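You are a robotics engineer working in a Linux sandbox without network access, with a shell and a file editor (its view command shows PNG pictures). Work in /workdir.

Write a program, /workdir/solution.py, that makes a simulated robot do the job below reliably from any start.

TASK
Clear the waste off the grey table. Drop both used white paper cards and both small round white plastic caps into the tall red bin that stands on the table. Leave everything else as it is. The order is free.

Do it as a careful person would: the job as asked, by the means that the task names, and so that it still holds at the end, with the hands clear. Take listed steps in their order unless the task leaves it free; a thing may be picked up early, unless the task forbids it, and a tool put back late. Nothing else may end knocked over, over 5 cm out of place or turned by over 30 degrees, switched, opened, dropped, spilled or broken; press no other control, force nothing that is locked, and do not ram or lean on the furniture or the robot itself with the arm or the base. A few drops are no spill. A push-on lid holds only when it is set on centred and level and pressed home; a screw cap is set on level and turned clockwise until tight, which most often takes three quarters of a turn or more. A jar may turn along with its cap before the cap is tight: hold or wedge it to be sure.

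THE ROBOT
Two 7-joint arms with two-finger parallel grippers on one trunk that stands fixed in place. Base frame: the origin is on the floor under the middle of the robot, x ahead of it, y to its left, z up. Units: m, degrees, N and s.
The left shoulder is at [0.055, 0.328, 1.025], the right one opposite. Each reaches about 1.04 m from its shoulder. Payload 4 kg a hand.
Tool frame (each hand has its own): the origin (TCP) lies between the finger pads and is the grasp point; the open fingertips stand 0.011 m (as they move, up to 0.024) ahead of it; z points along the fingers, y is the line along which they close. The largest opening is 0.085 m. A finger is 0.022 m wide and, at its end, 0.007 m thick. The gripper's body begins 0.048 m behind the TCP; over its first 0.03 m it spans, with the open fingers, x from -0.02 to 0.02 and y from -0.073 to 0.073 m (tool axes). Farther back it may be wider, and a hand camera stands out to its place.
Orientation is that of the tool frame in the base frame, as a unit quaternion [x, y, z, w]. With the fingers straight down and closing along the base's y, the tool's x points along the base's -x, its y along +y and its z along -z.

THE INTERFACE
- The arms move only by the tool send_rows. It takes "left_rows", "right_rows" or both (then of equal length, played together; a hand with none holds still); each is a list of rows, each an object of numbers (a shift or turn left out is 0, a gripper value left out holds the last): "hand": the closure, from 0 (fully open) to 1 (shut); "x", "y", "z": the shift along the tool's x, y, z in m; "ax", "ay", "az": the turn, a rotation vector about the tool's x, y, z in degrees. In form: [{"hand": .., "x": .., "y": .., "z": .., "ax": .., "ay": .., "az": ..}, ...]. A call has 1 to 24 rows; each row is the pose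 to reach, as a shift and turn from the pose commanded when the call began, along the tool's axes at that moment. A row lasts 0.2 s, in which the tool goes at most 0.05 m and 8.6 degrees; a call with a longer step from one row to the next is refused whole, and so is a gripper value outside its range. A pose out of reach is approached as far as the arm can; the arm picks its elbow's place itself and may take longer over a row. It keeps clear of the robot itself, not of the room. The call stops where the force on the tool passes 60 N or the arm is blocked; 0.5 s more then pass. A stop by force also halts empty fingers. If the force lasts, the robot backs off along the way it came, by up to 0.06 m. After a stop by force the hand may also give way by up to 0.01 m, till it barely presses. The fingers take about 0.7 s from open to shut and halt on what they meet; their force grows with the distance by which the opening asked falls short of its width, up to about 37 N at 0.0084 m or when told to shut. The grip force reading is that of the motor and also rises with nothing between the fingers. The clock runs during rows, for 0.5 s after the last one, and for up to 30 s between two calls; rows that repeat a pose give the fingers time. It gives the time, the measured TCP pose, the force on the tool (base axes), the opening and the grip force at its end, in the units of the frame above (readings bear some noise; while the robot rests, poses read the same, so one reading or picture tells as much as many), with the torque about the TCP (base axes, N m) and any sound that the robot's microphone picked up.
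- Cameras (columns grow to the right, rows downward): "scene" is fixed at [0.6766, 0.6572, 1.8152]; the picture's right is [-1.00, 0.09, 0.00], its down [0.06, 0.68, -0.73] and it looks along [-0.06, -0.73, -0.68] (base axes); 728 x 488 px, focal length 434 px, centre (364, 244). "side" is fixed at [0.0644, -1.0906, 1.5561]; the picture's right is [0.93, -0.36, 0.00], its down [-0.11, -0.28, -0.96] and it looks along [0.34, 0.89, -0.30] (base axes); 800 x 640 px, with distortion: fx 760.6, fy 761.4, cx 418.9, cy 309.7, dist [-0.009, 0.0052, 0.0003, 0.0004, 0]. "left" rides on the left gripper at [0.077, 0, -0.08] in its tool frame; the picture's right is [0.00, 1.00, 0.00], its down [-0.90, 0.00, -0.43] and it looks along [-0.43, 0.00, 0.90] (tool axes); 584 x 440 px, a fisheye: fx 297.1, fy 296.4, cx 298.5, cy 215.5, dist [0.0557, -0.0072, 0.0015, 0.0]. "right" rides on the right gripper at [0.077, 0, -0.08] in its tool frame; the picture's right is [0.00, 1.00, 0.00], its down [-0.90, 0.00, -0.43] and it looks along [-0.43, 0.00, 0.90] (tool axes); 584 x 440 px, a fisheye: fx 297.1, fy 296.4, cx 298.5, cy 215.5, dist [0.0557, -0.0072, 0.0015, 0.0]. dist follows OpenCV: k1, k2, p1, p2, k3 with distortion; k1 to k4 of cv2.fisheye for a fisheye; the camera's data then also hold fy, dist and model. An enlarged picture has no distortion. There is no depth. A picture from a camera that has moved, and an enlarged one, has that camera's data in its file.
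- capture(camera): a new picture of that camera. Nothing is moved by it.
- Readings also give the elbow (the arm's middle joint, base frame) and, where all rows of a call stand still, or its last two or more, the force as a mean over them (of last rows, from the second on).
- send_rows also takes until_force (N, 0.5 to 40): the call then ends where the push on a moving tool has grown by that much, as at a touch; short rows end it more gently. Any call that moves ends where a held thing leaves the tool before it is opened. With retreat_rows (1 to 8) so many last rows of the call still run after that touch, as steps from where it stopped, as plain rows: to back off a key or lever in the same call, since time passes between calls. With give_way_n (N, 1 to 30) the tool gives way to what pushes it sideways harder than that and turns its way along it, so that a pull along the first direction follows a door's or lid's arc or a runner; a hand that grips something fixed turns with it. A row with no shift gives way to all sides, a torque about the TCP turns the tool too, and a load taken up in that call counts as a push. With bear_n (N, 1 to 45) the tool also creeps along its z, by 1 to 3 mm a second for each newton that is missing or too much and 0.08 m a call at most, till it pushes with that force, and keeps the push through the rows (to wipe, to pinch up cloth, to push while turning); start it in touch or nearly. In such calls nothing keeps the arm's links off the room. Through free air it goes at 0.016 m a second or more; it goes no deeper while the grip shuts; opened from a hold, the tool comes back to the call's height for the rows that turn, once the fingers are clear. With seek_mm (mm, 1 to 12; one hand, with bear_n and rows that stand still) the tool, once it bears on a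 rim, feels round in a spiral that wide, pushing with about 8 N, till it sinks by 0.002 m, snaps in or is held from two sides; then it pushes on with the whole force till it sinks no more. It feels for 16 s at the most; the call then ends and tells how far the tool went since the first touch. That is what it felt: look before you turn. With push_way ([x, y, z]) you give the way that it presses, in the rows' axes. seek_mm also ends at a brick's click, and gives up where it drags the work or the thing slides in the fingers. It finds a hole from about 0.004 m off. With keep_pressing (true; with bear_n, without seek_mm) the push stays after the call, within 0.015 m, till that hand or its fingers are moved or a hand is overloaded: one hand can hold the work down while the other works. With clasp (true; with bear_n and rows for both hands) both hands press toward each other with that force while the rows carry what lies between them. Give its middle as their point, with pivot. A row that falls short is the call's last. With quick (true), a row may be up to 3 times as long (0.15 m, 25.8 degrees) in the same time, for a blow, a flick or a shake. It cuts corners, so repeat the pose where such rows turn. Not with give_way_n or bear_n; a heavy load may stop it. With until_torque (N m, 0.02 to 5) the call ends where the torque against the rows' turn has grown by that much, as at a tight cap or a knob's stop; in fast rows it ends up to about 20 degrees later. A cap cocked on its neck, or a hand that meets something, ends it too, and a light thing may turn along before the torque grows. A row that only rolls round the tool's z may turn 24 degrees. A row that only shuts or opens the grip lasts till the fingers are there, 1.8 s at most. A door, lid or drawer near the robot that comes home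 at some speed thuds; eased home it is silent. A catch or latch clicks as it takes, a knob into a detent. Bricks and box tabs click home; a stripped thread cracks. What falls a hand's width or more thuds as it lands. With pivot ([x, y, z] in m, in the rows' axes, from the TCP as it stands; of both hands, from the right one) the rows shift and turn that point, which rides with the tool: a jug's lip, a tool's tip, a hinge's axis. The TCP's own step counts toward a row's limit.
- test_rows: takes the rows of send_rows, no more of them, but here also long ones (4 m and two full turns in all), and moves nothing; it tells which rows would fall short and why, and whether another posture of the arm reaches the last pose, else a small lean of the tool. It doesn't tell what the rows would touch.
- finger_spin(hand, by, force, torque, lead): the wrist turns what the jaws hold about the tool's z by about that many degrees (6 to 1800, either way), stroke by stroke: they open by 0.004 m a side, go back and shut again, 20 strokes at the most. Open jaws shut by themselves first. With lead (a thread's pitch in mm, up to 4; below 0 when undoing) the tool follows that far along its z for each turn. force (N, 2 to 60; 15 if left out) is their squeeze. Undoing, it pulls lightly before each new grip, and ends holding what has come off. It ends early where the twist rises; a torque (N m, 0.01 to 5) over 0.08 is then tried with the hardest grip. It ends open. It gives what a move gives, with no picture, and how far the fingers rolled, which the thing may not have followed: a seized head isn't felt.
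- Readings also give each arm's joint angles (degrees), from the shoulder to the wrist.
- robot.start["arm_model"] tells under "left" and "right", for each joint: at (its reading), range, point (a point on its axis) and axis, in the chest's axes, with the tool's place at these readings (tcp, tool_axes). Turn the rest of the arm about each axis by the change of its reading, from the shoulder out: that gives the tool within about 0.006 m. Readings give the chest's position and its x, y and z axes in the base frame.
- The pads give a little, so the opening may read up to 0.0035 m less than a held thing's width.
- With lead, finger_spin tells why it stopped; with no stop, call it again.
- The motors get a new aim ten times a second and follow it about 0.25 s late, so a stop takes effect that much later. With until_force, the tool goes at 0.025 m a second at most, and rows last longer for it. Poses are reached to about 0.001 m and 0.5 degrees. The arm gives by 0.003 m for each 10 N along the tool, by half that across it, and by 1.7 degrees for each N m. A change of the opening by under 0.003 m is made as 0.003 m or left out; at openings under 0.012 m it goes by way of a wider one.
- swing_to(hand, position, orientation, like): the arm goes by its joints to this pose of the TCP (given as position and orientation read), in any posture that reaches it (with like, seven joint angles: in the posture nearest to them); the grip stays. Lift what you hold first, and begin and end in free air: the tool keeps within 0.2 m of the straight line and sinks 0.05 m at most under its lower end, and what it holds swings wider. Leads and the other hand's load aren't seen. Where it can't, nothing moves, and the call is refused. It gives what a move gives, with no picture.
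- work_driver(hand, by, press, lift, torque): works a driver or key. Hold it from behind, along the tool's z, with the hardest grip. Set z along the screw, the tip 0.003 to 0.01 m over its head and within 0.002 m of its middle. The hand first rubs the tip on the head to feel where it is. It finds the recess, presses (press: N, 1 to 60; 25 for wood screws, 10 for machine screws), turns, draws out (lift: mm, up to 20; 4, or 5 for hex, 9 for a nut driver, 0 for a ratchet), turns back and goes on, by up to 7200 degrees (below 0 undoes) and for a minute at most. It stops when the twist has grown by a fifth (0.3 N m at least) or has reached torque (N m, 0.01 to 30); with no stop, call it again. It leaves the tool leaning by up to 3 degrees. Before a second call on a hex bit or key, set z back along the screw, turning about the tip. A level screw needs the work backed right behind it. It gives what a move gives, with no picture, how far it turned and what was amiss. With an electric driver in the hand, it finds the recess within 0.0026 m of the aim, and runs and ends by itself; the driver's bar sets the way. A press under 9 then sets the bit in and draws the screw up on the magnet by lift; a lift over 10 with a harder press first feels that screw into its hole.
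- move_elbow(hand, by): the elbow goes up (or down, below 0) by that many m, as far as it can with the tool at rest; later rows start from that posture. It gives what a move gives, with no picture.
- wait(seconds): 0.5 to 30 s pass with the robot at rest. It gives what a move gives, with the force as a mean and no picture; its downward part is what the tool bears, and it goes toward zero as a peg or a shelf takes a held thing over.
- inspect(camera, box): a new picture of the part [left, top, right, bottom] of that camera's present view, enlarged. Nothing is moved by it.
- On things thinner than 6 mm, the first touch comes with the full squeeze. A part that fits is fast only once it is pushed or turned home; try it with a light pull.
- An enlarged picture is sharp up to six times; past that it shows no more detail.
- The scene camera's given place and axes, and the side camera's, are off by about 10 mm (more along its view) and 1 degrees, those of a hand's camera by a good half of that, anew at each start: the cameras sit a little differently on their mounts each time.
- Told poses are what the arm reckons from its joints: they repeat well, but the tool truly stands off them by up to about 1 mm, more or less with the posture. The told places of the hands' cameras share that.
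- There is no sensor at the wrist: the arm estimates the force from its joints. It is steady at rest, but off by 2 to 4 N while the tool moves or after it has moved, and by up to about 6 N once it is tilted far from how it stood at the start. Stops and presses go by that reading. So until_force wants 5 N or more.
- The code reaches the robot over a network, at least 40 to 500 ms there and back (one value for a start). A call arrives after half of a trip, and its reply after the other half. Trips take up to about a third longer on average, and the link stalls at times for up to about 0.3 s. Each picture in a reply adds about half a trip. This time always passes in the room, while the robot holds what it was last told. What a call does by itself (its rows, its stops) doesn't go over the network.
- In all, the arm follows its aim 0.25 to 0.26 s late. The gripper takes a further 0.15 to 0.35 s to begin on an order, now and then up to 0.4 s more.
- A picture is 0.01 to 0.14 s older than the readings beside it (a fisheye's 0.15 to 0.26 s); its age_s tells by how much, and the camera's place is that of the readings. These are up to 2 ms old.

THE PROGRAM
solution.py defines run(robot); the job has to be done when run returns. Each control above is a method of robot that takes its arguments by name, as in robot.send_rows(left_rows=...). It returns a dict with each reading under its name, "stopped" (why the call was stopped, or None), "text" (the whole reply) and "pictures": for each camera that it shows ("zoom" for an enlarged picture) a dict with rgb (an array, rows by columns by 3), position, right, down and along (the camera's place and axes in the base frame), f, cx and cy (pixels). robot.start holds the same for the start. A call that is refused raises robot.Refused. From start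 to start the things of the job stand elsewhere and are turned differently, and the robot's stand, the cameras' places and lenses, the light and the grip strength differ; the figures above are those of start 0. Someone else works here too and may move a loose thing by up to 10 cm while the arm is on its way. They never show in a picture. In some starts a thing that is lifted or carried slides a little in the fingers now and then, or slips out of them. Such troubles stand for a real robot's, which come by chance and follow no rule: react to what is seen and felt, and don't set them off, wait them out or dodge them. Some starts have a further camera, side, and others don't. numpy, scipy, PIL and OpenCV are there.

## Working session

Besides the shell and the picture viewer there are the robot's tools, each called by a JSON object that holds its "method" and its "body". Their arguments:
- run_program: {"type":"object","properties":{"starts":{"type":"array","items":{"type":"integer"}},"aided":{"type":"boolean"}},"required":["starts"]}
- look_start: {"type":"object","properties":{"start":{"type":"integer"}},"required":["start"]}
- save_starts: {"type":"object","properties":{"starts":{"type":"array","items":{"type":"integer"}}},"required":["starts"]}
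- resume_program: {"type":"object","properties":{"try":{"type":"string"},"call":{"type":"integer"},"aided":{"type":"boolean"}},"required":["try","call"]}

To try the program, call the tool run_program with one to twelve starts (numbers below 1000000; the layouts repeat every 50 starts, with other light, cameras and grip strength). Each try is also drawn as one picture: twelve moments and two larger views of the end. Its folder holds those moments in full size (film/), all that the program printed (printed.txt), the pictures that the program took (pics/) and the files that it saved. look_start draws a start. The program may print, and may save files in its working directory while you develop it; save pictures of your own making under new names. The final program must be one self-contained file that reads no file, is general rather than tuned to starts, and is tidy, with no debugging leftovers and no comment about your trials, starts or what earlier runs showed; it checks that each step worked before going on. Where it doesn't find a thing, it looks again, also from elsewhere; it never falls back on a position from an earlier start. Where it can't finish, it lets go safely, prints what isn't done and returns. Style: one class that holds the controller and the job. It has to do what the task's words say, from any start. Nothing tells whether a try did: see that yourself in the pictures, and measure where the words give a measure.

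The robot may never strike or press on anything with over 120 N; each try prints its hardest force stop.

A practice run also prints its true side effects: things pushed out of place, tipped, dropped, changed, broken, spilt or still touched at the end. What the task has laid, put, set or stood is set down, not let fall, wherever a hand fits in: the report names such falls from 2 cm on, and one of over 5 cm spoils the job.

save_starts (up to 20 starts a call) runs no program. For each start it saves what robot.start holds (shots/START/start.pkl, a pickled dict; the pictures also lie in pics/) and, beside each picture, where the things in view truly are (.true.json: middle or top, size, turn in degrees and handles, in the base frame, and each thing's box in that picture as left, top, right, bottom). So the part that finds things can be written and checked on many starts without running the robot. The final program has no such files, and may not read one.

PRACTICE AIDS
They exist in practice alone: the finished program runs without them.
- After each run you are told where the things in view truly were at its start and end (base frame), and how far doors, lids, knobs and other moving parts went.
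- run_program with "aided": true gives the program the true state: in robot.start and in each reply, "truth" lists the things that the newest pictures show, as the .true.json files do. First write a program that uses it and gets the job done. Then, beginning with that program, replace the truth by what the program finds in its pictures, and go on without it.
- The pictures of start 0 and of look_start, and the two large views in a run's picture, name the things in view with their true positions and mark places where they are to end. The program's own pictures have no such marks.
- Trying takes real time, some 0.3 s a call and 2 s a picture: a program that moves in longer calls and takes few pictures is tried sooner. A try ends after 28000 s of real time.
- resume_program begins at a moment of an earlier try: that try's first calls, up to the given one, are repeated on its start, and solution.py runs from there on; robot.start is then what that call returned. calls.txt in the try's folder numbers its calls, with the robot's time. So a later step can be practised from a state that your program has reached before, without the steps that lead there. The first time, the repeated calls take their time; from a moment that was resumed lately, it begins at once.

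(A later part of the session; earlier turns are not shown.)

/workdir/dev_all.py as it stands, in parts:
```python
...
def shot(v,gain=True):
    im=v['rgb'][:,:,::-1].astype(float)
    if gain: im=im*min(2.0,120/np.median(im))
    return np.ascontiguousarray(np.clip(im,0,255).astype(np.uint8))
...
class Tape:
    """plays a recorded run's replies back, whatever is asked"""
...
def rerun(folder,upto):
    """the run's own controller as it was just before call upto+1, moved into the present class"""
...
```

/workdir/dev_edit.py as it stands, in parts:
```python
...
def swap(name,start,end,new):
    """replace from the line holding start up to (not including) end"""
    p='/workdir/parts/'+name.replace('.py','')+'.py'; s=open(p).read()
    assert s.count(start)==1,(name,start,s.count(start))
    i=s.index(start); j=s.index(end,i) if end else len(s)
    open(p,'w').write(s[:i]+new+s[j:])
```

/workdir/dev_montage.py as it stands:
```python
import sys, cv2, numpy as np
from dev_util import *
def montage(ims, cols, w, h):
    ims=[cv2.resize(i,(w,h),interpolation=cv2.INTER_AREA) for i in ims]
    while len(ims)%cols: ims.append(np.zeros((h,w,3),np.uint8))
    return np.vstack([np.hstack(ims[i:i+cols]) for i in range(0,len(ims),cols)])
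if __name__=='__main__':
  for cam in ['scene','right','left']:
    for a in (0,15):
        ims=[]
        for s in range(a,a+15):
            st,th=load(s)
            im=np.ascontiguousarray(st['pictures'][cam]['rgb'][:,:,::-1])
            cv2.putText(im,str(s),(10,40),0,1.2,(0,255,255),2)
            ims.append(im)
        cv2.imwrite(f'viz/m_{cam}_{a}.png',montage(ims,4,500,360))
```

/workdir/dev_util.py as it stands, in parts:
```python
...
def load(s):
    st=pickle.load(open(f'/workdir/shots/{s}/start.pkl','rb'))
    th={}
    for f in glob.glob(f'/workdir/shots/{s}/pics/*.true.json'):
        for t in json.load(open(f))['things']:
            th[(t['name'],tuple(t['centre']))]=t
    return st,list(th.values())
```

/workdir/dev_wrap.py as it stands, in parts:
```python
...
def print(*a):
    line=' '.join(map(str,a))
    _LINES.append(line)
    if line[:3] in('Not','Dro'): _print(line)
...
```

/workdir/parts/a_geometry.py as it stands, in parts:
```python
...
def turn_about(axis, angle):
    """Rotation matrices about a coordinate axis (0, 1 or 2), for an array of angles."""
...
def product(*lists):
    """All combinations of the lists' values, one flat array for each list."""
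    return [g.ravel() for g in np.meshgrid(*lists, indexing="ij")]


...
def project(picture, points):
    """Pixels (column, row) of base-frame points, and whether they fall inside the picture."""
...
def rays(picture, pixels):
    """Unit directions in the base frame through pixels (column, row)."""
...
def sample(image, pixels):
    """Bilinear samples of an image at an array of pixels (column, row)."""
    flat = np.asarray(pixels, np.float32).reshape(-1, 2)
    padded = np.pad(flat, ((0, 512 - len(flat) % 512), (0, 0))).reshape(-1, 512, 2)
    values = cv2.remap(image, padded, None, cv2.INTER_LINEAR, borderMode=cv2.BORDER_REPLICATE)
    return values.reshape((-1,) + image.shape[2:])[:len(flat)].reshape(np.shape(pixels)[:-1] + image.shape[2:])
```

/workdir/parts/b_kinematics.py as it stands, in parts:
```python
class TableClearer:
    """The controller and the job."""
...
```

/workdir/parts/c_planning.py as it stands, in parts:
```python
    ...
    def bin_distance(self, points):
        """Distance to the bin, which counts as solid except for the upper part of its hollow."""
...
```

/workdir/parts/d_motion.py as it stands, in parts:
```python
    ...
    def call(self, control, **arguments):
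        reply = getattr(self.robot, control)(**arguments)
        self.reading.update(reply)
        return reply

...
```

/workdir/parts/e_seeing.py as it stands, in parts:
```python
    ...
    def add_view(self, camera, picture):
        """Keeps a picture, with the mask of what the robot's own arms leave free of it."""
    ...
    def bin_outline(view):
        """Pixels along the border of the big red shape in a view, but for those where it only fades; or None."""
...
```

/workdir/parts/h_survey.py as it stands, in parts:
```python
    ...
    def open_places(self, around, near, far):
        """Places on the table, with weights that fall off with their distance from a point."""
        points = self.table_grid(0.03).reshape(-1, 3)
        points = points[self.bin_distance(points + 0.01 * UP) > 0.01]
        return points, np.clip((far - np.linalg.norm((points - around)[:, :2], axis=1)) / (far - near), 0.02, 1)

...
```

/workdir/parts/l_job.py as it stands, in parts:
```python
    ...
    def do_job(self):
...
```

View /workdir/viz/a.png

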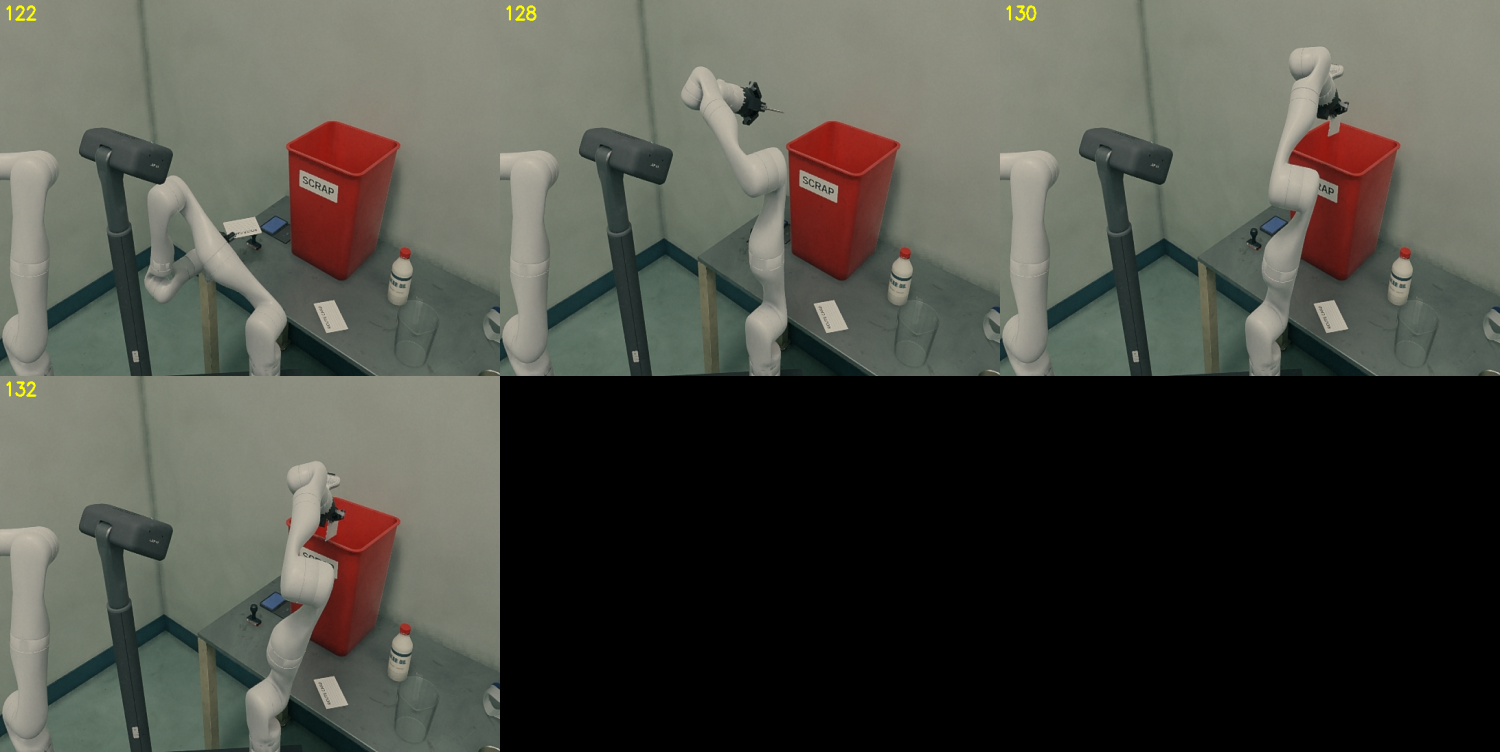

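```bash
cd /workdir; cat parts/e_seeing.py
```

```text
    # ------------------------------------------------------------------ pictures

    def add_view(self, camera, picture):
        """Keeps a picture, with the mask of what the robot's own arms leave free of it."""
        view = dict(picture, camera=camera, told={k: picture[k] for k in ("position", "right", "down", "along")})
        view["tool"] = self.pose(camera) if camera in self.arms else None
        self.remount(view)
        view["free"] = self.free_mask(view, {h: (self.joints(h), self.reading[h + "_opening"]) for h in self.arms})
        view["log"] = np.log(cv2.GaussianBlur(picture["rgb"].astype(np.float32), (0, 0), 0.7) + 8)
        view["red"] = self.red_mask(view)
        view["outline"] = self.bin_outline(view)
        view["edges"] = self.edge_pixels(view)
        view["white"] = white = view["log"].min(-1)
        blank = np.ones(white.shape, np.uint8)
        blank[tuple(view["edges"][0].astype(int).T[::-1])] = 0
        view["off edge"] = cv2.distanceTransform(blank, cv2.DIST_L2, 3)
        self.views.append(view)
        return view

    def remount(self, view, correction=None):
        """Corrects a hand camera's told place by a shift and a turn in the tool's axes."""
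        if view["tool"] is not None:
            correction = self.mounts[view["camera"]] if correction is None else correction
            axes = view["tool"][1]
            turn = Rotation.from_rotvec(axes @ correction[3:]).as_matrix()
            view.update({k: turn @ unit(view["told"][k]) for k in ("right", "down", "along")},
                        position=view["told"]["position"] + axes @ correction[:3])

    def free_mask(self, view, postures):
        rows, columns = view["rgb"].shape[:2]
        directions = rays(view, np.stack(np.meshgrid(np.arange(2, columns, 4), np.arange(2, rows, 4)), -1))
        free = directions @ view["along"] > np.cos(1.0)
        for hand, (q, opening) in postures.items():
            centres, radii, _ = self.balls(hand, q, opening)
            foot = np.linspace([*self.arms[hand]["points"][0, :2], 0.76], self.arms[hand]["points"][0], 4)
            radii = np.append(radii, [0.05] * 4) + (0.004 if view["tool"] is not None else 0.02)
            free &= unblocked(directions, np.vstack([centres[0], foot]) - view["position"], radii)
        if view["tool"] is not None:
            free[-len(free) // 12:] = False
        down = np.minimum(directions[..., 2:], -1e-3)
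        low = view["position"] + directions * (0.72 - view["position"][2]) / down
        free &= (np.abs(low[..., 0] - 0.03) > 0.16) | (np.abs(low[..., 1]) > 0.49)
        return cv2.resize(free.astype(np.uint8), (columns, rows), interpolation=cv2.INTER_NEAREST)

    @staticmethod
    def red_mask(view):
        log = view["log"]
        red = (log[..., 0] - np.maximum(log[..., 1], log[..., 2]) > 0.5) & (view["rgb"][..., 0] > 20)
        return cv2.morphologyEx(red.astype(np.uint8), cv2.MORPH_OPEN, np.ones((3, 3), np.uint8))

    @staticmethod
    def edge_pixels(view):
        """Pixels on edges of brightness or tint, however faint, with a one-pixel step along each edge."""
        log = view["log"]
        layers = (cv2.GaussianBlur(log.mean(-1), (0, 0), 0.8), cv2.GaussianBlur(log[..., 1] - log[..., 0], (0, 0), 1.8))
        slopes = np.array([[cv2.Sobel(layer, cv2.CV_32F, 1 - d, d) for d in (0, 1)] for layer in layers])
        size = np.hypot(slopes[:, 0], slopes[:, 1])
        grain = np.median(size.reshape(2, -1), axis=1)[:, None, None, None]
        slopes = slopes / grain
        dx, dy = np.where(size[0] / grain[0, 0] > 0.8 * size[1] / grain[1, 0], slopes[0], slopes[1])
        edges = cv2.Canny(*(np.clip(100 * d, -32000, 32000).astype(np.int16) for d in (dx, dy)), 200, 330,
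                          L2gradient=True)
        kernel = np.ones((7, 7), np.uint8)
        v, u = np.nonzero((edges > 0) & (cv2.erode(view["free"], kernel) > cv2.dilate(view["red"], kernel)))
        xx, xy, yy = (cv2.GaussianBlur(m, (0, 0), 1.5)[v, u] for m in (dx * dx, dx * dy, dy * dy))
        across = 0.5 * np.arctan2(2 * xy, xx - yy)
        return np.column_stack([u, v]).astype(float), np.column_stack([-np.sin(across), np.cos(across)])

    @staticmethod
    def edges_on_level(view, height):
        """A view's edges as if they lay at that height: places, directions and lengths."""
        pixels, steps = view["edges"]
        steep = rays(view, pixels)[:, 2] < -0.25
        places = on_level(view, pixels[steep], height)
        along = on_level(view, pixels[steep] + steps[steep], height) - places
        return places, unit(along), np.linalg.norm(along, axis=1)

    # ------------------------------------------------------------------ the table

    def line_votes(self, views, height, angle, offsets):
        """Length of edge seen along each of the lines that lie at these offsets in the direction of the angle."""
        normal, step, total = heading(angle), offsets[1] - offsets[0], np.zeros(len(offsets))
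        for view in views:
            places, along, lengths = view["on level"]
            fits = np.abs(along @ normal) < 0.12
            votes = np.histogram(places[fits] @ normal, np.append(offsets, offsets[-1] + step) - step / 2,
                                 weights=np.minimum(lengths[fits], 0.003))[0]
            sharp = ndimage.uniform_filter1d(votes, 3) * 3
            ridge = np.maximum(sharp - ndimage.uniform_filter1d(sharp, 21), 0)
            slack = 0.025 if view["tool"] is None else 0.5 * self.aim_doubt[view["camera"]]
            widened = ndimage.maximum_filter1d(ridge, 2 * int(slack / step) + 1)
            total += (0.3 if view["tool"] is None else 1.0) * (widened + ridge) / 2
        return total

    def fit_table(self, views, height):
        """Finds the table's front edge, the longest straight line between the robot and the bin, and its ends."""
        foot = self.bin["foot"]
        for view in views:
            places, along, lengths = self.edges_on_level(view, height)
            near = np.linalg.norm(places - foot, axis=1) < 1.0
            view["on level"] = places[near], along[near], lengths[near]
        toward = np.arctan2(foot[1], foot[0])
        best = (0.0, 0.0, 0.0)
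        for angle in toward + np.radians(np.arange(-40, 40.1, 0.5)):
            offsets = foot @ heading(angle) - np.arange(TABLE_DEPTH - BIN_HALF_FOOT + 0.05, BIN_HALF_FOOT, -0.002)
            votes = self.line_votes(views, height, angle, offsets)
            best = max(best, (votes.max(), angle, offsets[votes.argmax()]))
        length, angle, offset = best
        axes = turn_about(2, angle)
        for view in views:
            inward = view["on level"][0] @ axes[:, 0] - offset
            view["on level"] = [part[(inward > 0) & (inward < TABLE_DEPTH)] for part in view["on level"]]
        offsets = foot @ axes[:, 1] - np.arange(TABLE_LENGTH - 0.1, 0.1, -0.004)
        votes = sum(self.line_votes(views, height, angle + np.pi / 2, offsets + shift) ** 0.5
                    for shift in (0, TABLE_LENGTH))
        ends = offsets[votes.argmax()] + np.array([0, TABLE_LENGTH])
        if votes.max() < 1.0:
            ends = foot @ axes[:, 1] + np.array([-0.52, 0.52]) * TABLE_LENGTH
        self.table = {"axes": axes, "origin": offset * axes[:, 0] + height * UP, "ends": ends}
        return length

    def refine_edge(self, views):
        """Fits the table's front edge closely to the edge pixels that lie along it."""
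        places, along, lengths = (np.concatenate(parts) for parts in
                                  zip(*(self.edges_on_level(view, self.table["origin"][2]) for view in views)))
        for reach in (0.007, 0.004, 0.003):
            u, v, _ = self.on_table(places).T
            near = (np.abs(u) < reach) & (np.abs(along @ self.table["axes"][:, 0]) < 0.15) & (lengths < 0.002)
            if near.sum() < 100 or v[near].std() < 0.05:
                return
            slope, shift = np.polyfit(v[near], u[near], 1, w=1 / lengths[near])
            self.table["origin"] = self.from_table([shift, 0, 0])
            self.table["axes"] = self.table["axes"] @ turn_about(2, -slope)

    # ------------------------------------------------------------------ the bin

    @staticmethod
    def bin_outline(view):
        """Pixels along the border of the big red shape in a view, but for those where it only fades; or None."""
        redness = cv2.blur(view["log"][..., 0] - view["log"][..., 1:].max(-1), (3, 3))
        redness -= np.median(redness[view["red"] == 0])
        labels = cv2.connectedComponents(view["red"] | (redness > 0.35))[1]
        areas = np.bincount(labels[view["red"] > 0], minlength=1)
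        if areas.max() < 2500:
            return None
        shape = np.isin(labels, np.flatnonzero(areas > max(1500, 0.1 * areas.max()))).astype(np.uint8)
        shape &= cv2.erode(shape, None) | view["red"]
        border = np.vstack(cv2.findContours(shape, cv2.RETR_EXTERNAL, cv2.CHAIN_APPROX_NONE)[0])[::6, 0]
        kernel = np.ones((9, 9), np.uint8)
        sharp = cv2.erode(view["free"], kernel, borderValue=0) & (cv2.erode(redness, kernel) < 0.18)
        border = border[sharp[border[:, 1], border[:, 0]] > 0]
        return border if len(border) > 15 else None

    def bin_misses(self, guess, origins, directions):
        """By how much each sight line passes the bin (x, y, z, yaw) by; below 0 if it cuts through it."""
        turn = turn_about(2, guess[3])
        o, d = (origins - guess[:3]) @ turn, directions @ turn

        def outside(t):
            p = o + t[:, None] * d
            half = BIN_HALF_FOOT + (BIN_HALF_TOP - BIN_HALF_FOOT) * p[:, 2] / BIN_HEIGHT - BIN_CORNER
            a, b = np.abs(p[:, 0]) - half, np.abs(p[:, 1]) - half
            side = np.hypot(np.maximum(a, 0), np.maximum(b, 0)) + np.minimum(np.maximum(a, b), 0) - BIN_CORNER
            return np.maximum(side, np.maximum(-p[:, 2], p[:, 2] - BIN_HEIGHT))

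        near, far = np.zeros(len(o)), np.full(len(o), 3.0)
        for _ in range(20):
            middle = (near + far) / 2
            rising = outside(middle + 1e-4) > outside(middle)
            near, far = np.where(rising, near, middle), np.where(rising, middle, far)
        return outside(near)

    def fit_bin(self, views, guesses, height=None):
        """The bin (x, y, z, yaw) that best fits the red outlines, and the share of them that it explains.

        Each view may be aimed a little differently from how it is told, a fixed camera most of all.
        """
        views = [v for v in views if v["outline"] is not None]
        if not views:
            return None, 0.0
        outlines = [rays(v, v["outline"]) for v in views]
        owner = np.concatenate([np.full(len(o), i) for i, o in enumerate(outlines)])
        directions = np.vstack(outlines)
        origins, right, down = (np.array([v[k] for v in views])[owner] for k in ("position", "right", "down"))
        doubt = np.array([0.009 if v["tool"] is None else self.aim_doubt[v["camera"]] for v in views])
        weight = np.sqrt(np.minimum(25 / np.bincount(owner), 1))[owner]

        def misses(x):
            aim = (x[4:].reshape(-1, 2) * doubt[:, None])[owner]
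            return self.bin_misses(x[:4], origins, directions + aim[:, :1] * right + aim[:, 1:] * down) / 0.005

        def misfit(x, anchor):
            m = misses(x)
            soft = np.where(m < 0, -1.0, 8.0 if height is None else 1.5)
            m = soft * np.sqrt(np.log1p((m / soft) ** 2))
            level = (x[2] - anchor[2]) / 0.2 if height is None else (x[2] - height) / 0.0005
            return np.concatenate([m * weight, x[4:], (x[[0, 1, 3]] - anchor[[0, 1, 3]]) / [0.2, 0.2, 1], [level]])

        fits = [optimize.least_squares(misfit, np.append(g, np.zeros(2 * len(views))), args=(np.array(g),),
                                       x_scale="jac", max_nfev=25) for g in guesses]
        best = min(fits, key=lambda fit: fit.cost).x
        return best[:4], np.mean(np.abs(misses(best)) < 1.5)

    def find_bin(self, views):
        """A first fit of the bin, from where the sight lines to the red shapes come together."""
        guesses = []
        for view in views:
            if view["outline"] is not None and (view["tool"] is None or not guesses):
                outline = rays(view, view["outline"])
                middle = unit(outline.mean(0))
                width = np.arccos(np.clip(outline @ middle, -1, 1)).mean()
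                foot = view["position"] + middle * 0.21 / np.tan(width) - UP * 0.55 * BIN_HEIGHT
                guesses += [[*foot, yaw] for yaw in (0.0, 0.52, 1.05)]
        return self.fit_bin(views, guesses) if guesses else (None, 0.0)
```

```bash
cd /workdir && cat parts/h_survey.py
```

```text
    # ------------------------------------------------------------------ surveying

    def look(self, hand):
        self.call("wait", seconds=0.5)
        view = self.add_view(hand, self.call("capture", camera=hand)["pictures"][hand])
        if self.surveyed:
            self.find_waste(view)
            self.note(view)
        return view

    def find_waste(self, view):
        """Lists the cards and caps that a view shows; while the table's height is in doubt, tries other heights."""
        cards = self.find_cards(view)
        for height in (-0.03, -0.06, 0.03):
            if self.height_doubt > 0.01 and not any(card["merit"] > 0.7 for card in cards):
                cards = self.find_cards(view, height)
        caps = self.find_caps(view)
        for cap in self.find_toppled_caps(view) if self.surveyed else []:
            if all(np.linalg.norm(cap["at"] - other["at"]) > 0.03 for other in caps):
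                caps.append(cap)
        view["seen"], view["level"] = cards + caps, self.table["origin"][2]

    def note(self, view):
        """Brings the list of the waste on the table up to date with a view."""
        right, left = self.table["ends"]
        fresh = [seen for seen in view["seen"]
                 if box_distance(self.on_table(seen["at"])[:2], (-0.01, right), (TABLE_DEPTH - 0.02, left)) < 0
                 and self.past_tall_things(view["position"], seen["at"][None], -0.01)[0]]
        for thing in self.things:
            same = [s for s in fresh if s["kind"] == thing["kind"] and np.linalg.norm(s["at"] - thing["at"]) < 0.025]
            if same:
                fresh = [s for s in fresh if s is not same[0]]
                if same[0]["pixel"] / same[0]["merit"] ** 2 < 1.3 * thing["pixel"] / thing["merit"] ** 2:
                    thing.update(same[0])
                thing["belief"] = min(thing["belief"] + same[0]["merit"], 2)
            else:
                ring = thing["at"] + (0.03 if thing["kind"] == "cap" else 0.06) * heading(np.arange(8) * np.pi / 4)
                if (self.look_at(view, "white", ring)[1] & self.past_tall_things(view["position"], ring)).all():
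                    thing["belief"] -= np.clip((0.7 - np.linalg.norm(view["position"] - thing["at"])) / 0.4, 0, 1)
        things = [t for t in self.things if t["belief"] > 0] + [dict(s, belief=s["merit"]) for s in fresh]
        self.things = [t for t in things if t["belief"] >= 0.7
                       or not any(o["belief"] > t["belief"] and self.waste_distance(o, t["at"]) < 0.015 for o in things)]

    def waste(self):
        """The cards and caps that have been seen well enough to count on."""
        return [thing for thing in self.things if thing["belief"] >= 0.7]

    def missing(self):
        """The kinds of waste of which a piece is neither in the bin nor known on the table."""
        return [kind for kind, count in self.binned.items()
                if count + sum(thing["kind"] == kind for thing in self.waste()) < PIECES]

    def past_tall_things(self, eyes, points, margin=0.005):
        """Which sight lines from the eyes to the points pass the bottle and the jug by."""
        line = eyes - points
        clear = np.ones(line.shape[:-1], bool)
        for centre, heights, radii in self.tall_things:
            for height in np.linspace(0.1, 0.9, 5) * heights[-1]:
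                passing = points + line * (centre[2] + height - points[..., 2:]) / line[..., 2:]
                clear &= np.linalg.norm((passing - centre)[..., :2], axis=-1) > np.interp(height, heights, radii) + margin
        return clear

    def camera_on_tool(self, hand):
        """A hand's camera as a picture's data in the tool's frame."""
        view = next(v for v in self.views if v["camera"] == hand)
        position, axes = view["tool"]
        return dict(view, position=(view["position"] - position) @ axes,
                    **{k: view[k] @ axes for k in ("right", "down", "along")})

    def sight(self, hand, positions, frames, points):
        """How well a hand's camera, with the fingers shut, sees the points from each tool pose: 0 to 1."""
        camera, fingers = self.camera_on_tool(hand), np.array(HAND_BALLS + finger_balls(0.0))
        local = (points - positions[:, None]) @ frames
        eyes = (positions + frames @ camera["position"])[:, None]
        directions = unit(local - camera["position"])
        seen = project(camera, local)[1] & (directions @ camera["along"] > np.cos(0.9)) & self.past_bin(eyes, points)
        seen[seen] = unblocked(directions[seen], fingers[:, :3] - camera["position"], fingers[:, 3] + 0.006)
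        seen &= self.past_tall_things(eyes, points)
        line = eyes - points
        span = np.linalg.norm(line, axis=-1)
        return seen * np.clip((0.85 - span ** 2 / np.maximum(line[..., 2], 0.01)) / 0.35, 0, 1)

    def viewpoints(self, hand, count=2500):
        """Postures from which the hand's camera looks down on the table, with their tool poses."""
        right, left = self.table["ends"]
        draw = self.random.uniform
        eyes = self.from_table(draw((-0.12, right + 0.1, 0.3), (0.45, left - 0.05, 0.5), (count, 3)))
        lean, way = draw(0, 0.75, (count, 1)), heading(draw(-np.pi, np.pi, count))
        frames = tool_frame(way * np.sin(lean) - UP * np.cos(lean), heading(draw(-np.pi, np.pi, count)))
        positions = eyes - frames @ self.camera_on_tool(hand)["position"]
        q, index = self.postures(hand, positions, frames, 8)
        order = np.argsort(joint_distance(q, self.joints(hand)))
        order = order[self.limit_room(hand, q[order]) > 0.15]
        order = order[np.unique(index[order], return_index=True)[1]]
        order = order[(self.clearances(hand, q[order], 0.0) > TRAVEL_GAPS + [0, 0, 0.02, 0.02]).all(1)][:500]
        return q[order], positions[index[order]], frames[index[order]]

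    def next_view(self, hand, points, weights, earlier, least_gain):
        """Goes where the camera adds most to the earlier views of the points, and looks; None if nowhere does."""
        q, positions, frames = self.viewpoints(hand)
        if not len(q):
            return None
        gain = self.sight(hand, positions, frames, points) * weights
        for view in (v for v in earlier if v["tool"] is not None):
            had = self.sight(view["camera"], view["tool"][0][None], view["tool"][1][None], points)
            had *= self.look_at(view, "white", points)[1]
            alike = 0.5 + 0.5 * frames[:, :, 0] @ view["tool"][1][:, 0]
            gain *= 1 - had * (0.45 + 0.35 * alike[:, None])
        gain = gain.sum(1) / weights.sum()
        worth = gain / (1 + 0.2 * joint_distance(q, self.joints(hand)))
        for i in np.argsort(-worth)[:6]:
            if gain[i] > least_gain and self.travel(hand, q[i]):
                return self.look(hand)
        return None

    def update_room(self):
        """Refits the cameras' mounts, the table and the bin to all the views so far, and lists the waste anew."""
        close = [v for v in self.views if v["tool"] is not None]
        for view in close:
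            if abs(view.get("level", 0.0) - self.table["origin"][2]) > 0.006:
                self.find_waste(view)
        cards = [seen for view in close for seen in view["seen"] if seen["kind"] == "card" and seen["merit"] > 0.7
                 and (seen["pixel"] < 0.0022 or self.height_doubt < 0.01)]
        if cards:
            self.calibrate(cards)
        height = self.table["origin"][2] if cards or self.felt else None
        fit, _ = self.fit_bin(self.views, [[*self.bin["foot"], self.bin["yaw"]]], height)
        self.bin = {"foot": np.array([*fit[:2], height or fit[2]]), "yaw": fit[3]}
        self.fit_table(self.views, self.bin["foot"][2])
        self.refine_edge(close)
        self.things = []
        for view in close:
            for seen in view["seen"]:
                if seen["kind"] == "card":
                    self.place_card(seen)
                else:
                    pixel, height = seen["middle"]
                    seen["at"] = on_level(view, pixel, self.bin["foot"][2] + height) - height * UP
            self.note(view)

    def first_look(self):
        """Finds the bin and the table from afar; if need be, the hands are raised and tipped to look again."""
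        for camera, picture in self.robot.start["pictures"].items():
            self.add_view(camera, picture)
        self.bin_view = next(view for view in self.views if view["camera"] == "scene")
        for _ in range(3):
            fit, share = self.find_bin(self.views)
            if share > 0.5:
                self.bin = {"foot": fit[:3], "yaw": fit[3]}
                self.fit_table(self.views, fit[2])
                self.update_room()
                return True
            for hand in self.arms:
                position, axes = self.pose(hand)
                self.glide(hand, position + [-0.03, 0, 0.06], turn_about(1, -0.3) @ axes, until_force=10)
            for camera in self.robot.start["pictures"]:
                self.add_view(camera, self.call("capture", camera=camera)["pictures"][camera])
        return False

    def bin_moved(self):
        """Checks in the scene camera that the bin's outline is where it was, and follows the bin if it isn't."""
        self.add_view("scene", self.call("capture", camera="scene")["pictures"]["scene"])
        before, now = self.bin_view, self.views.pop()
        if now["outline"] is None or before["outline"] is None:
            self.bin_view = before if now["outline"] is None else now
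            return False
        lines = before["position"] + np.linspace(0.3, 2.5, 220)[:, None, None] * rays(before, before["outline"])
        marks = lines[self.bin_distance(lines).argmin(0), np.arange(lines.shape[1])] - self.bin["foot"]

        def match(x, y, turn):
            places = self.bin["foot"] + np.column_stack([x, y, 0 * x])[:, None] + marks @ turn_about(2, -turn)
            pixels, inside = project(now, places)
            seen = inside & (sample(now["free"], pixels) > 0)
            off = cKDTree(now["outline"]).query(pixels, distance_upper_bound=7)[0]
            return (seen * np.clip((6 - off) / 3, 0, 1)).sum(1) / np.maximum(seen.sum(1), 0.6 * len(marks))

        still = match(*np.zeros((3, 1)))[0]
        if still > 0.75:
            self.bin_view = max(before, now, key=lambda view: len(view["outline"]))
            return False
        x, y, turn = product(*[np.linspace(-0.12, 0.12, 33)] * 2, np.radians(np.arange(-42, 43, 6)))
        parts = np.array_split(np.arange(len(x)), 30)
        matches = np.concatenate([match(x[i], y[i], turn[i]) for i in parts]) - 0.15 * np.abs(turn)
        best = matches.argmax()
        if matches[best] < max(0.55, still + 0.2):
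            return False
        self.bin = {"foot": self.bin["foot"] + [x[best], y[best], 0], "yaw": self.bin["yaw"] + turn[best]}
        for view in self.views:
            view["outline"] = None
        self.views.append(now)
        self.bin_view = now
        return True

    def open_places(self, around, near, far):
        """Places on the table, with weights that fall off with their distance from a point."""
        points = self.table_grid(0.03).reshape(-1, 3)
        points = points[self.bin_distance(points + 0.01 * UP) > 0.01]
        return points, np.clip((far - np.linalg.norm((points - around)[:, :2], axis=1)) / (far - near), 0.02, 1)

    def survey(self, hand):
        """Looks the table over, most closely round the bin and the waste, and maps what stands on it."""
        self.set_opening(hand, 0.0)
        for count in range(14):
            points, weights = self.open_places(self.bin["foot"] - 0.1 * self.table["axes"][:, 0], 0.35, 0.65)
            for thing in self.things:
                weights *= 1 + 2 * (np.linalg.norm(points - thing["at"], axis=1) < 0.07)
            points, weights = np.vstack([points, points[::3] + 0.16 * UP]), np.append(weights, weights[::3])
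            if not self.next_view(hand, points, weights, self.views, 0.004):
                break
            self.bin_moved()
            self.update_room()
            if count >= 5 and not self.missing() and self.map_obstacles():
                break
        self.map_obstacles()
        self.surveyed = True

    def search(self, hand, around, least, most):
        """Looks at the table afresh, first round a place and then ever farther off, while a piece is missing."""
        self.set_opening(hand, 0.0)
        first = len(self.views)
        for count in range(most):
            if count >= least and not self.missing():
                break
            self.avoid()
            points, weights = self.open_places(around, 0.12 + 0.05 * count, 0.25 + 0.1 * count)
            for thing in self.things:
                if 0.2 < thing["belief"] < 0.7:
                    weights *= 1 + 8 * (np.linalg.norm(points - thing["at"], axis=1) < 0.05)
            if not self.next_view(hand, points, weights, self.views[first:], 0.002):
                break
        self.map_obstacles()

    def feel_table(self, hand):
        """Touches a bare spot of the table with the shut fingers, to learn its height."""
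        spots = self.table_grid(0.04)[2:8].reshape(-1, 3)
        spots = spots[self.thing_distance(spots + 0.02 * UP) > 0.06]
        for thing in self.things:
            spots = spots[self.waste_distance(thing, spots) > 0.04]
        spots = spots[np.argsort(np.linalg.norm(spots - self.bin["foot"], axis=1))[:20]]
        index, turn = product(np.arange(len(spots)), np.radians(np.arange(0, 360, 60)))
        path = spots[index][:, None] + UP * (finger_reach(0.0) + np.array([[0.08], [0.0]]))
        frames = np.repeat(tool_frame(-UP, heading(turn))[:, None], 2, 1)
        chosen = self.approach(hand, self.rank(hand, path, frames, 0.0, [0.02, -0.005, 0.03, 0.02], 0.0 * turn))
        if chosen is None:
            return
        hover, spot = path[chosen]
        slack = 0.008 + min(3 * self.height_doubt, 0.05)
        self.glide(hand, spot + slack * UP)
        stopped = self.glide(hand, spot - slack * UP, speed=0.01, until_force=5)
        height = self.pose(hand)[0][2] - finger_reach(0.0)
        self.glide(hand, hover)
        if stopped and abs(height - self.table["origin"][2]) < slack - 0.002:
            self.table["origin"][2], self.height_doubt, self.felt = height, 0.0005, True
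            self.update_room()
            self.map_obstacles()

    def rest(self, hand):
        """Draws an arm back beside the robot, out of the other one's way."""
        side = np.sign(self.arms[hand]["points"][0, 1])
        x, y, z, turn = product((0.05, 0.15), (0.55, 0.65), (1.15, 1.25), np.radians([0, 90, 180, 270]))
        positions, frames = np.column_stack([x, side * y, z]), tool_frame(-UP, heading(turn))
        ways = self.rank(hand, positions[:, None], frames[:, None], self.reading[hand + "_opening"],
                         TRAVEL_GAPS, np.zeros(len(x)))
        return any(self.travel(hand, q) for _, _, q in ways[:4])
```

```bash
cd /workdir && cat > dev_j.py <<'E'
from dev_all import *
st,calls=pickle.load(open('runs/026_start71/calls.pkl','rb'))
print(list(st['pictures']))
orig=TableClearer.fit_bin
def fb(self,views,guesses,height=None):
    t=time.time(); r=orig(self,views,guesses,height)
    print('fit',len(views),[None if v['outline'] is None else len(v['outline']) for v in views],len(guesses),height,r[0][:3],round(np.degrees(r[0][3]),1),round(r[1],2),round(time.time()-t,2)); return r
TableClearer.fit_bin=fb
T=TableClearer(Tape('runs/026_start71',40))
try: T.do_job()
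except Stop as e: print(e)
pickle.dump((T.views,T.bin,T.aim_doubt),open('/tmp/v71.pkl','wb'))
ims=[]
for v in T.views:
    im=shot(v)
    if v['outline'] is not None:
        for p in v['outline']: cv2.circle(im,tuple(int(k) for k in p),2,(0,255,0),-1)
    ims.append(cv2.resize(im,(438,330)))
while len(ims)%4: ims.append(ims[0]*0)
cv2.imwrite('viz/a.png',np.vstack([np.hstack(ims[i:i+4]) for i in range(0,len(ims),4)]))
E
python dev_j.py
```

```text
['scene', 'right', 'left', 'side']
fit 4 [30, 40, None, 121] 6 None [ 0.5941 -0.656   0.8423] 44.8 0.94 1.5
fit 4 [30, 40, None, 121] 1 0.8362632258390644 [ 0.5963 -0.656   0.8363] 44.3 0.94 0.2
fit 5 [30, 40, None, 121, None] 1 0.8360450620578908 [ 0.5977 -0.6552  0.836 ] 44.3 0.94 0.25
fit 6 [30, 40, None, 121, None, 53] 1 0.8347011134287331 [ 0.6005 -0.6542  0.8347] 44.8 0.95 0.19
fit 7 [30, 40, None, 121, None, 53, 37] 1 0.8358994370423719 [ 0.601  -0.6537  0.8359] 44.3 0.96 0.19
fit 8 [30, 40, None, 121, None, 53, 37, 46] 1 0.83788805015851 [ 0.5999 -0.6546  0.8378] 44.1 0.96 0.21
fit 9 [30, 40, None, 121, None, 53, 37, 46, 40] 1 0.8383503702839883 [ 0.5995 -0.6548  0.8383] 44.2 0.96 0.33
fit 11 [None, None, None, None, None, None, None, None, None, None, 52] 1 0.8383503744489218 [ 0.5471 -0.5909  0.8384] 0.3 0.69 0.16
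fit 11 [None, None, None, None, None, None, None, None, None, None, 52] 1 0.8389000000000001 [ 0.5078 -0.5974  0.839 ] 6.5 0.63 0.12
```

View /workdir/viz/a.png

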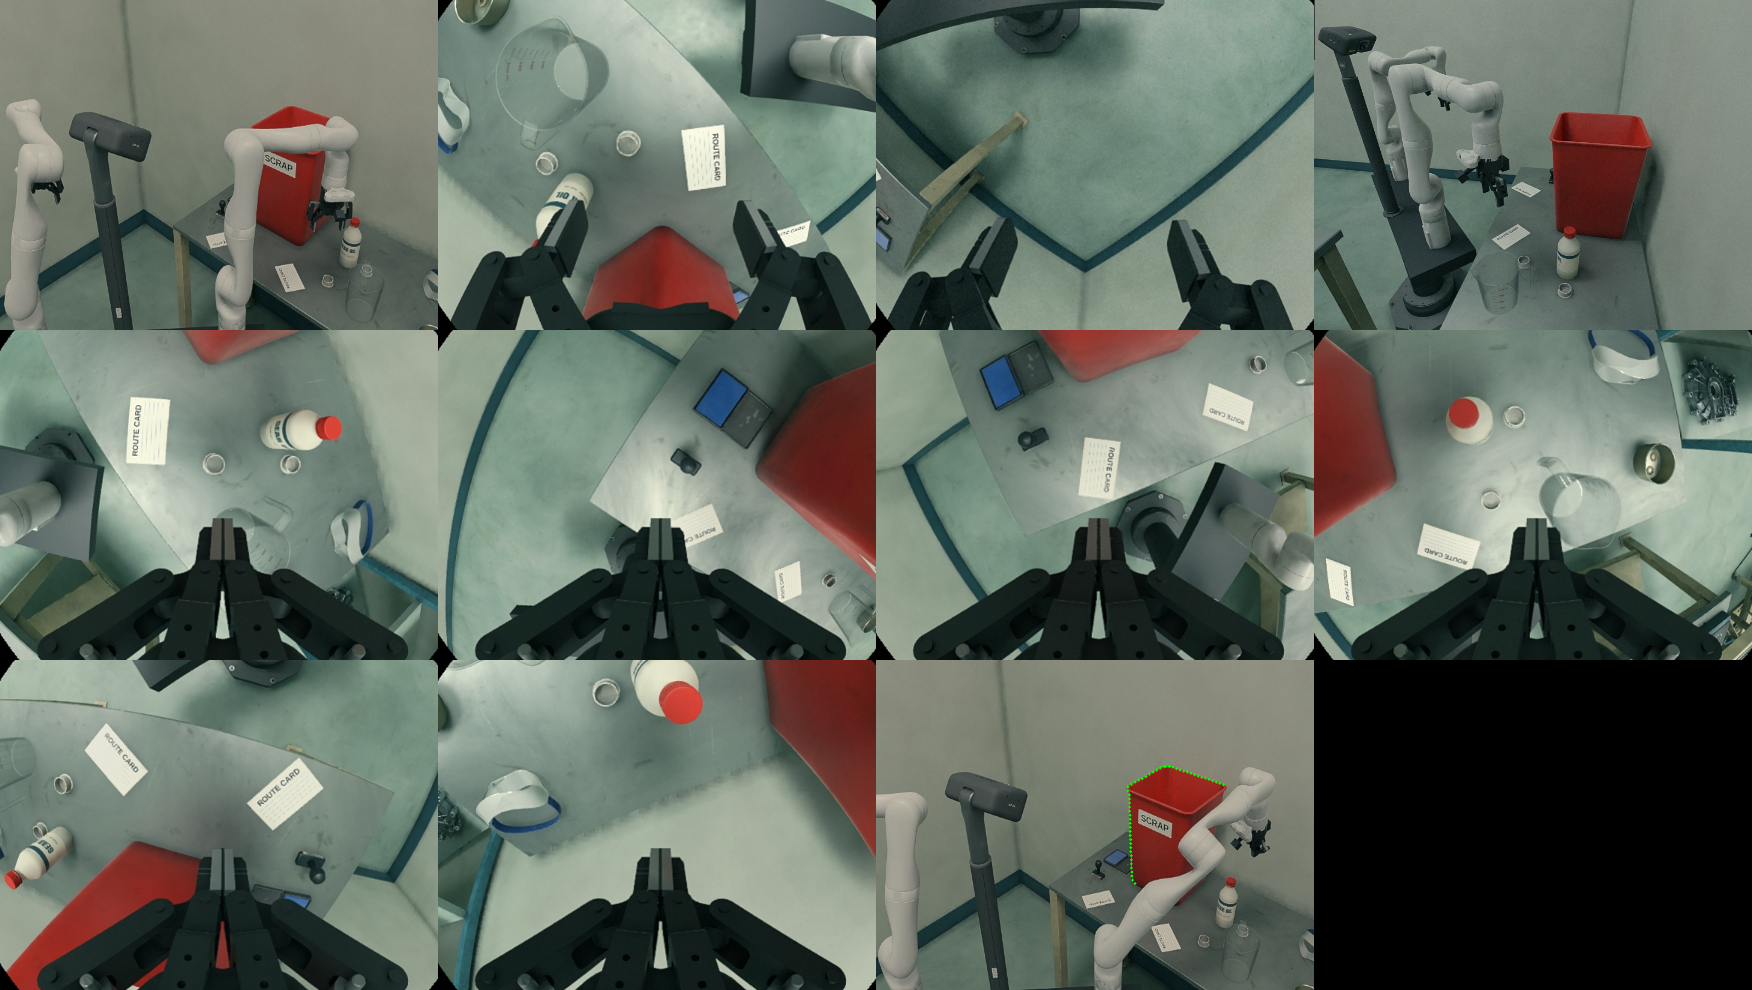

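```bash
cd /workdir; grep -l "bin_moved.*True" runs/*/trace.txt; grep -c . /dev/null; cat dev_bm.py; cat dev_run.py | head -40; ls runs | wc -l; du -sh runs; cat > dev_j.py <<'E'
from dev_all import *
T=rerun('runs/026_start71',33)
st,calls=pickle.load(open('runs/026_start71/calls.pkl','rb'))
print(calls[33][0],calls[33][1])
b=T.bin_view
n=T.add_view('scene',calls[33][2]['pictures']['scene'])
ims=[]
for v in (b,n):
    im=shot(v); im[v['free']==0]//=2
    for p in v['outline']: cv2.circle(im,tuple(int(k) for k in p),1,(0,255,0),-1)
    ims.append(cv2.resize(im[100:420,350:680],None,fx=2,fy=2))
cv2.imwrite('viz/a.png',np.hstack(ims))
E
python dev_j.py
```

```text
0
from dev_all import *
import copy
rng=np.random.default_rng(1)
for f in sorted(glob.glob('runs/01[01]*/S.pkl')):
    T=surveyed(f[:-6]); st,calls=pickle.load(open(f[:-6]+'/calls.pkl','rb'))
    v0=[v for v in T.views if v['camera']=='scene'][0]; v0['outline']=T.bin_outline(v0); T.bin_view=v0
    fp=0;n=0;res=[]
    for name,kw,r in calls:
        if isinstance(r,str): continue
        T.reading.update(r)
        if name=='capture' and kw['camera']=='scene':
            n+=1
            if n%7==3:   # a moved bin: the earlier camera and the bin model are moved the other way
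                U=copy.copy(T); U.views=[]; d=heading(rng.uniform(0,7))*rng.uniform(0.03,0.1); a=rng.choice([0,0.3,-0.2])
                R=turn_about(2,-a); c=T.bin['foot']; b=T.bin_view
                U.bin={'foot':c-d,'yaw':T.bin['yaw']-a}
                U.bin_view=dict(b,position=c-d+R@(b['position']-c),**{k:R@b[k] for k in('right','down','along')})
                U.robot=types.SimpleNamespace(capture=lambda camera:r); t=time.time(); m=U.bin_moved()
                res.append('%s%.0f>%.0f/%.0f'%('' if m else 'MISS',1000*np.linalg.norm(d),1000*np.linalg.norm(U.bin['foot']-c),np.degrees(U.bin['yaw']-T.bin['yaw'])))
            T.robot=types.SimpleNamespace(capture=lambda camera:r); fp+=T.bin_moved()
    print(f[5:16],n,'false',fp,res,'%.1f'%(time.time()-t))
_trace(TableClearer,[n for n in 'survey feel_table take_cap take_card drag_card seen_again bin_load search rest'.split() if hasattr(TableClearer,n)])
def run(robot):
    robot=_Log(robot)
    try: TableClearer(robot).do_job()
    finally: robot.save()
91
7.6G	runs
capture {'camera': 'scene'}
```

View /workdir/viz/a.png

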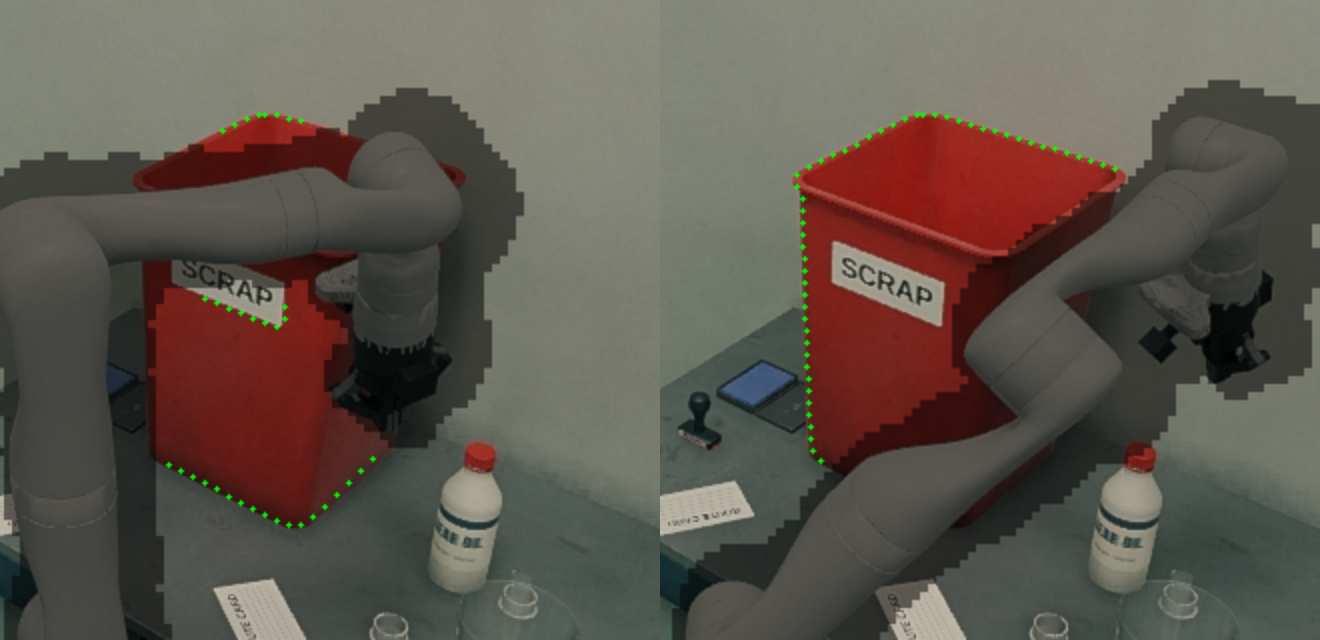

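```bash
cd /workdir && df -h . | tail -1; cat dev_edit.py; python - <<'E'
from dev_edit import *
swap('h_survey','    def bin_moved(self):','    def open_places(self','''    def bin_shift(self, before, now):
        """The move (x, y, turn) that takes the bin's outline in one scene view to that in another; None if none does."""
        lines = before["position"] + np.linspace(0.3, 2.5, 220)[:, None, None] * rays(before, before["outline"])
        marks = lines[self.bin_distance(lines).argmin(0), np.arange(lines.shape[1])] - self.bin["foot"]

        def match(x, y, turn):
            places = self.bin["foot"] + np.column_stack([x, y, 0 * x])[:, None] + marks @ turn_about(2, -turn)
            pixels, inside = project(now, places)
            seen = inside & (sample(now["free"], pixels) > 0)
            off = cKDTree(now["outline"]).query(pixels, distance_upper_bound=7)[0]
            return (seen * np.clip((6 - off) / 3, 0, 1)).sum(1) / np.maximum(seen.sum(1), 0.6 * len(marks))

        moves = np.array(product(*[np.linspace(-0.12, 0.12, 33)] * 2, np.radians(np.arange(-42, 43, 6))))
        matches = np.concatenate([match(*part) for part in np.array_split(moves, 30, 1)]) - 0.15 * np.abs(moves[2])
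        return moves[:, matches.argmax()] if matches.max() > max(0.55, match(*np.zeros((3, 1)))[0] + 0.2) else None

    def bin_moved(self):
        """Checks in the scene camera that the bin is where it was, and follows it if it isn't."""
        self.add_view("scene", self.call("capture", camera="scene")["pictures"]["scene"])
        before, now = self.bin_view, self.views.pop()
        new_red, lost_red = (
            cv2.erode(before["free"] & now["free"] & (a["red"] > cv2.dilate(b["red"], None, iterations=2)), None).sum()
            for a, b in ((now, before), (before, now)))
        self.dbg = new_red, lost_red
        outlined = now["outline"] is not None and before["outline"] is not None
        move = self.bin_shift(before, now) if outlined and new_red + lost_red / 4 > 100 else None
        self.bin_view = now
        if move is None:
            hidden = now["free"] < before["free"]
            for layer in ("log", "red", "free"):
                now[layer][hidden] = before[layer][hidden]
            now["outline"] = self.bin_outline(now)
            return False
        self.bin = {"foot": self.bin["foot"] + [*move[:2], 0], "yaw": self.bin["yaw"] + move[2]}
        for view in self.views:
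            view["outline"] = None
        return True

''')
E
cat > dev_bm.py <<'E'
from dev_all import *
import sys
for f in sorted(glob.glob('runs/0%s*/calls.pkl'%sys.argv[1])):
    st,calls=pickle.load(open(f,'rb'))
    T=TableClearer(types.SimpleNamespace(start=st)); T.bin_view=T.add_view('scene',st['pictures']['scene'])
    T.bin_shift=lambda a,b:None
    res=[];n0=T.bin_view['outline']
    for name,kw,r in calls:
        if isinstance(r,str): continue
        T.reading.update(r)
        if name=='capture' and kw['camera']=='scene':
            T.robot=types.SimpleNamespace(capture=lambda camera:r); T.bin_moved(); res.append(T.dbg)
    if res: print(f[5:-10],len(res),np.max(res,0),None if n0 is None else len(n0),len(T.bin_view['outline']))
E
(python dev_bm.py '2[0-4]' > /tmp/a.txt & python dev_bm.py '2[5-6]' > /tmp/b.txt & python dev_bm.py '1[4-7]' > /tmp/c.txt; wait); cat /tmp/c.txt /tmp/a.txt /tmp/b.txt
```

```text
/dev/vda        252G  9.6G   72G  12% /
def edit(name,*pairs):
    p='/workdir/parts/'+name.replace('.py','')+'.py'; s=open(p).read()
    for a,b in pairs:
        assert s.count(a)==1,(name,a,s.count(a))
        s=s.replace(a,b)
    open(p,'w').write(s)
def swap(name,start,end,new):
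    """replace from the line holding start up to (not including) end"""
    p='/workdir/parts/'+name.replace('.py','')+'.py'; s=open(p).read()
    assert s.count(start)==1,(name,start,s.count(start))
    i=s.index(start); j=s.index(end,i) if end else len(s)
    open(p,'w').write(s[:i]+new+s[j:])
015_start1 38 [804 802] 104 113
015_start11 35 [344 425] 84 111
015_start13 39 [ 900 1012] 112 135
015_start16 37 [922 842] 104 113
015_start19 30 [340 522] 118 118
016_start15 35 [2546 2678] 106 126
016_start17 35 [2473 2703] 139 140
016_start18 41 [2830 2907] 110 110
016_start20 34 [601 829] 101 101
016_start21 35 [ 972 1169] 106 106
016_start22 34 [309 535] 89 89
016_start23 36 [937 986] 104 116
017_start24 41 [1334 1310] 111 111
017_start25 37 [1151 1217] 112 132
017_start26 44 [ 856 1002] 107 118
017_start27 35 [994 858] 106 127
017_start28 37 [843 896] 107 121
017_start29 34 [2913 3031] 112 120
022_start1 35 [690 693] 104 105
022_start101 35 [119 581] 111 136
022_start151 20 [0 0] 108 108
022_start51 12 [0 0] 115 115
022_start52 35 [193 693] 101 102
022_start55 34 [ 944 1024] 117 116
023_start151 34 [395 475] 108 114
023_start201 37 [228 595] 112 134
023_start251 34 [319 358] 102 112
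023_start51 38 [1074  886] 115 130
023_start61 32 [ 958 1394] 116 116
023_start62 35 [1014  800] 65 104
024_start61 39 [1136 1469] 116 116
024_start62 34 [1412 1531] 65 104
024_start63 34 [1594 1941] 122 122
024_start64 34 [ 97 521] 100 114
024_start65 35 [758 915] 108 109
024_start66 38 [1262  558] 96 99
025_start301 40 [1588 1490] 114 114
025_start351 41 [1018  883] 111 129
025_start67 36 [919 936] 103 103
025_start68 34 [1078  836] 106 110
025_start69 43 [451 820] 102 118
025_start70 39 [275 299] 68 68
026_start401 40 [388 700] 103 116
026_start451 36 [1082  705] 113 113
026_start71 34 [167 255] 30 94
026_start72 35 [359 429] 81 83
026_start73 48 [1423 1265] 113 113
026_start74 34 [1611 1718] 118 118
```

```bash
cd /workdir && cat > dev_j.py <<'E'
from dev_all import *
ims=[]
for f in ('016_start15','017_start29','024_start63'):
    st,calls=pickle.load(open('runs/%s/calls.pkl'%f,'rb'))
    T=TableClearer(types.SimpleNamespace(start=st)); T.bin_view=T.add_view('scene',st['pictures']['scene'])
    T.bin_shift=lambda a,b:None
    best=(0,None)
    for name,kw,r in calls:
        if isinstance(r,str): continue
        T.reading.update(r)
        if name=='capture' and kw['camera']=='scene':
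            T.robot=types.SimpleNamespace(capture=lambda camera:r); T.bin_moved()
            if T.dbg[1]>best[0]:
                v=T.add_view('scene',r['pictures']['scene']); im=shot(v); im[v['free']==0]//=2
                best=(T.dbg[1],im)
    ims.append(cv2.resize(best[1],(600,440)))
cv2.imwrite('viz/a.png',np.hstack(ims))
E
python dev_j.py
```

```text
(no output)
```

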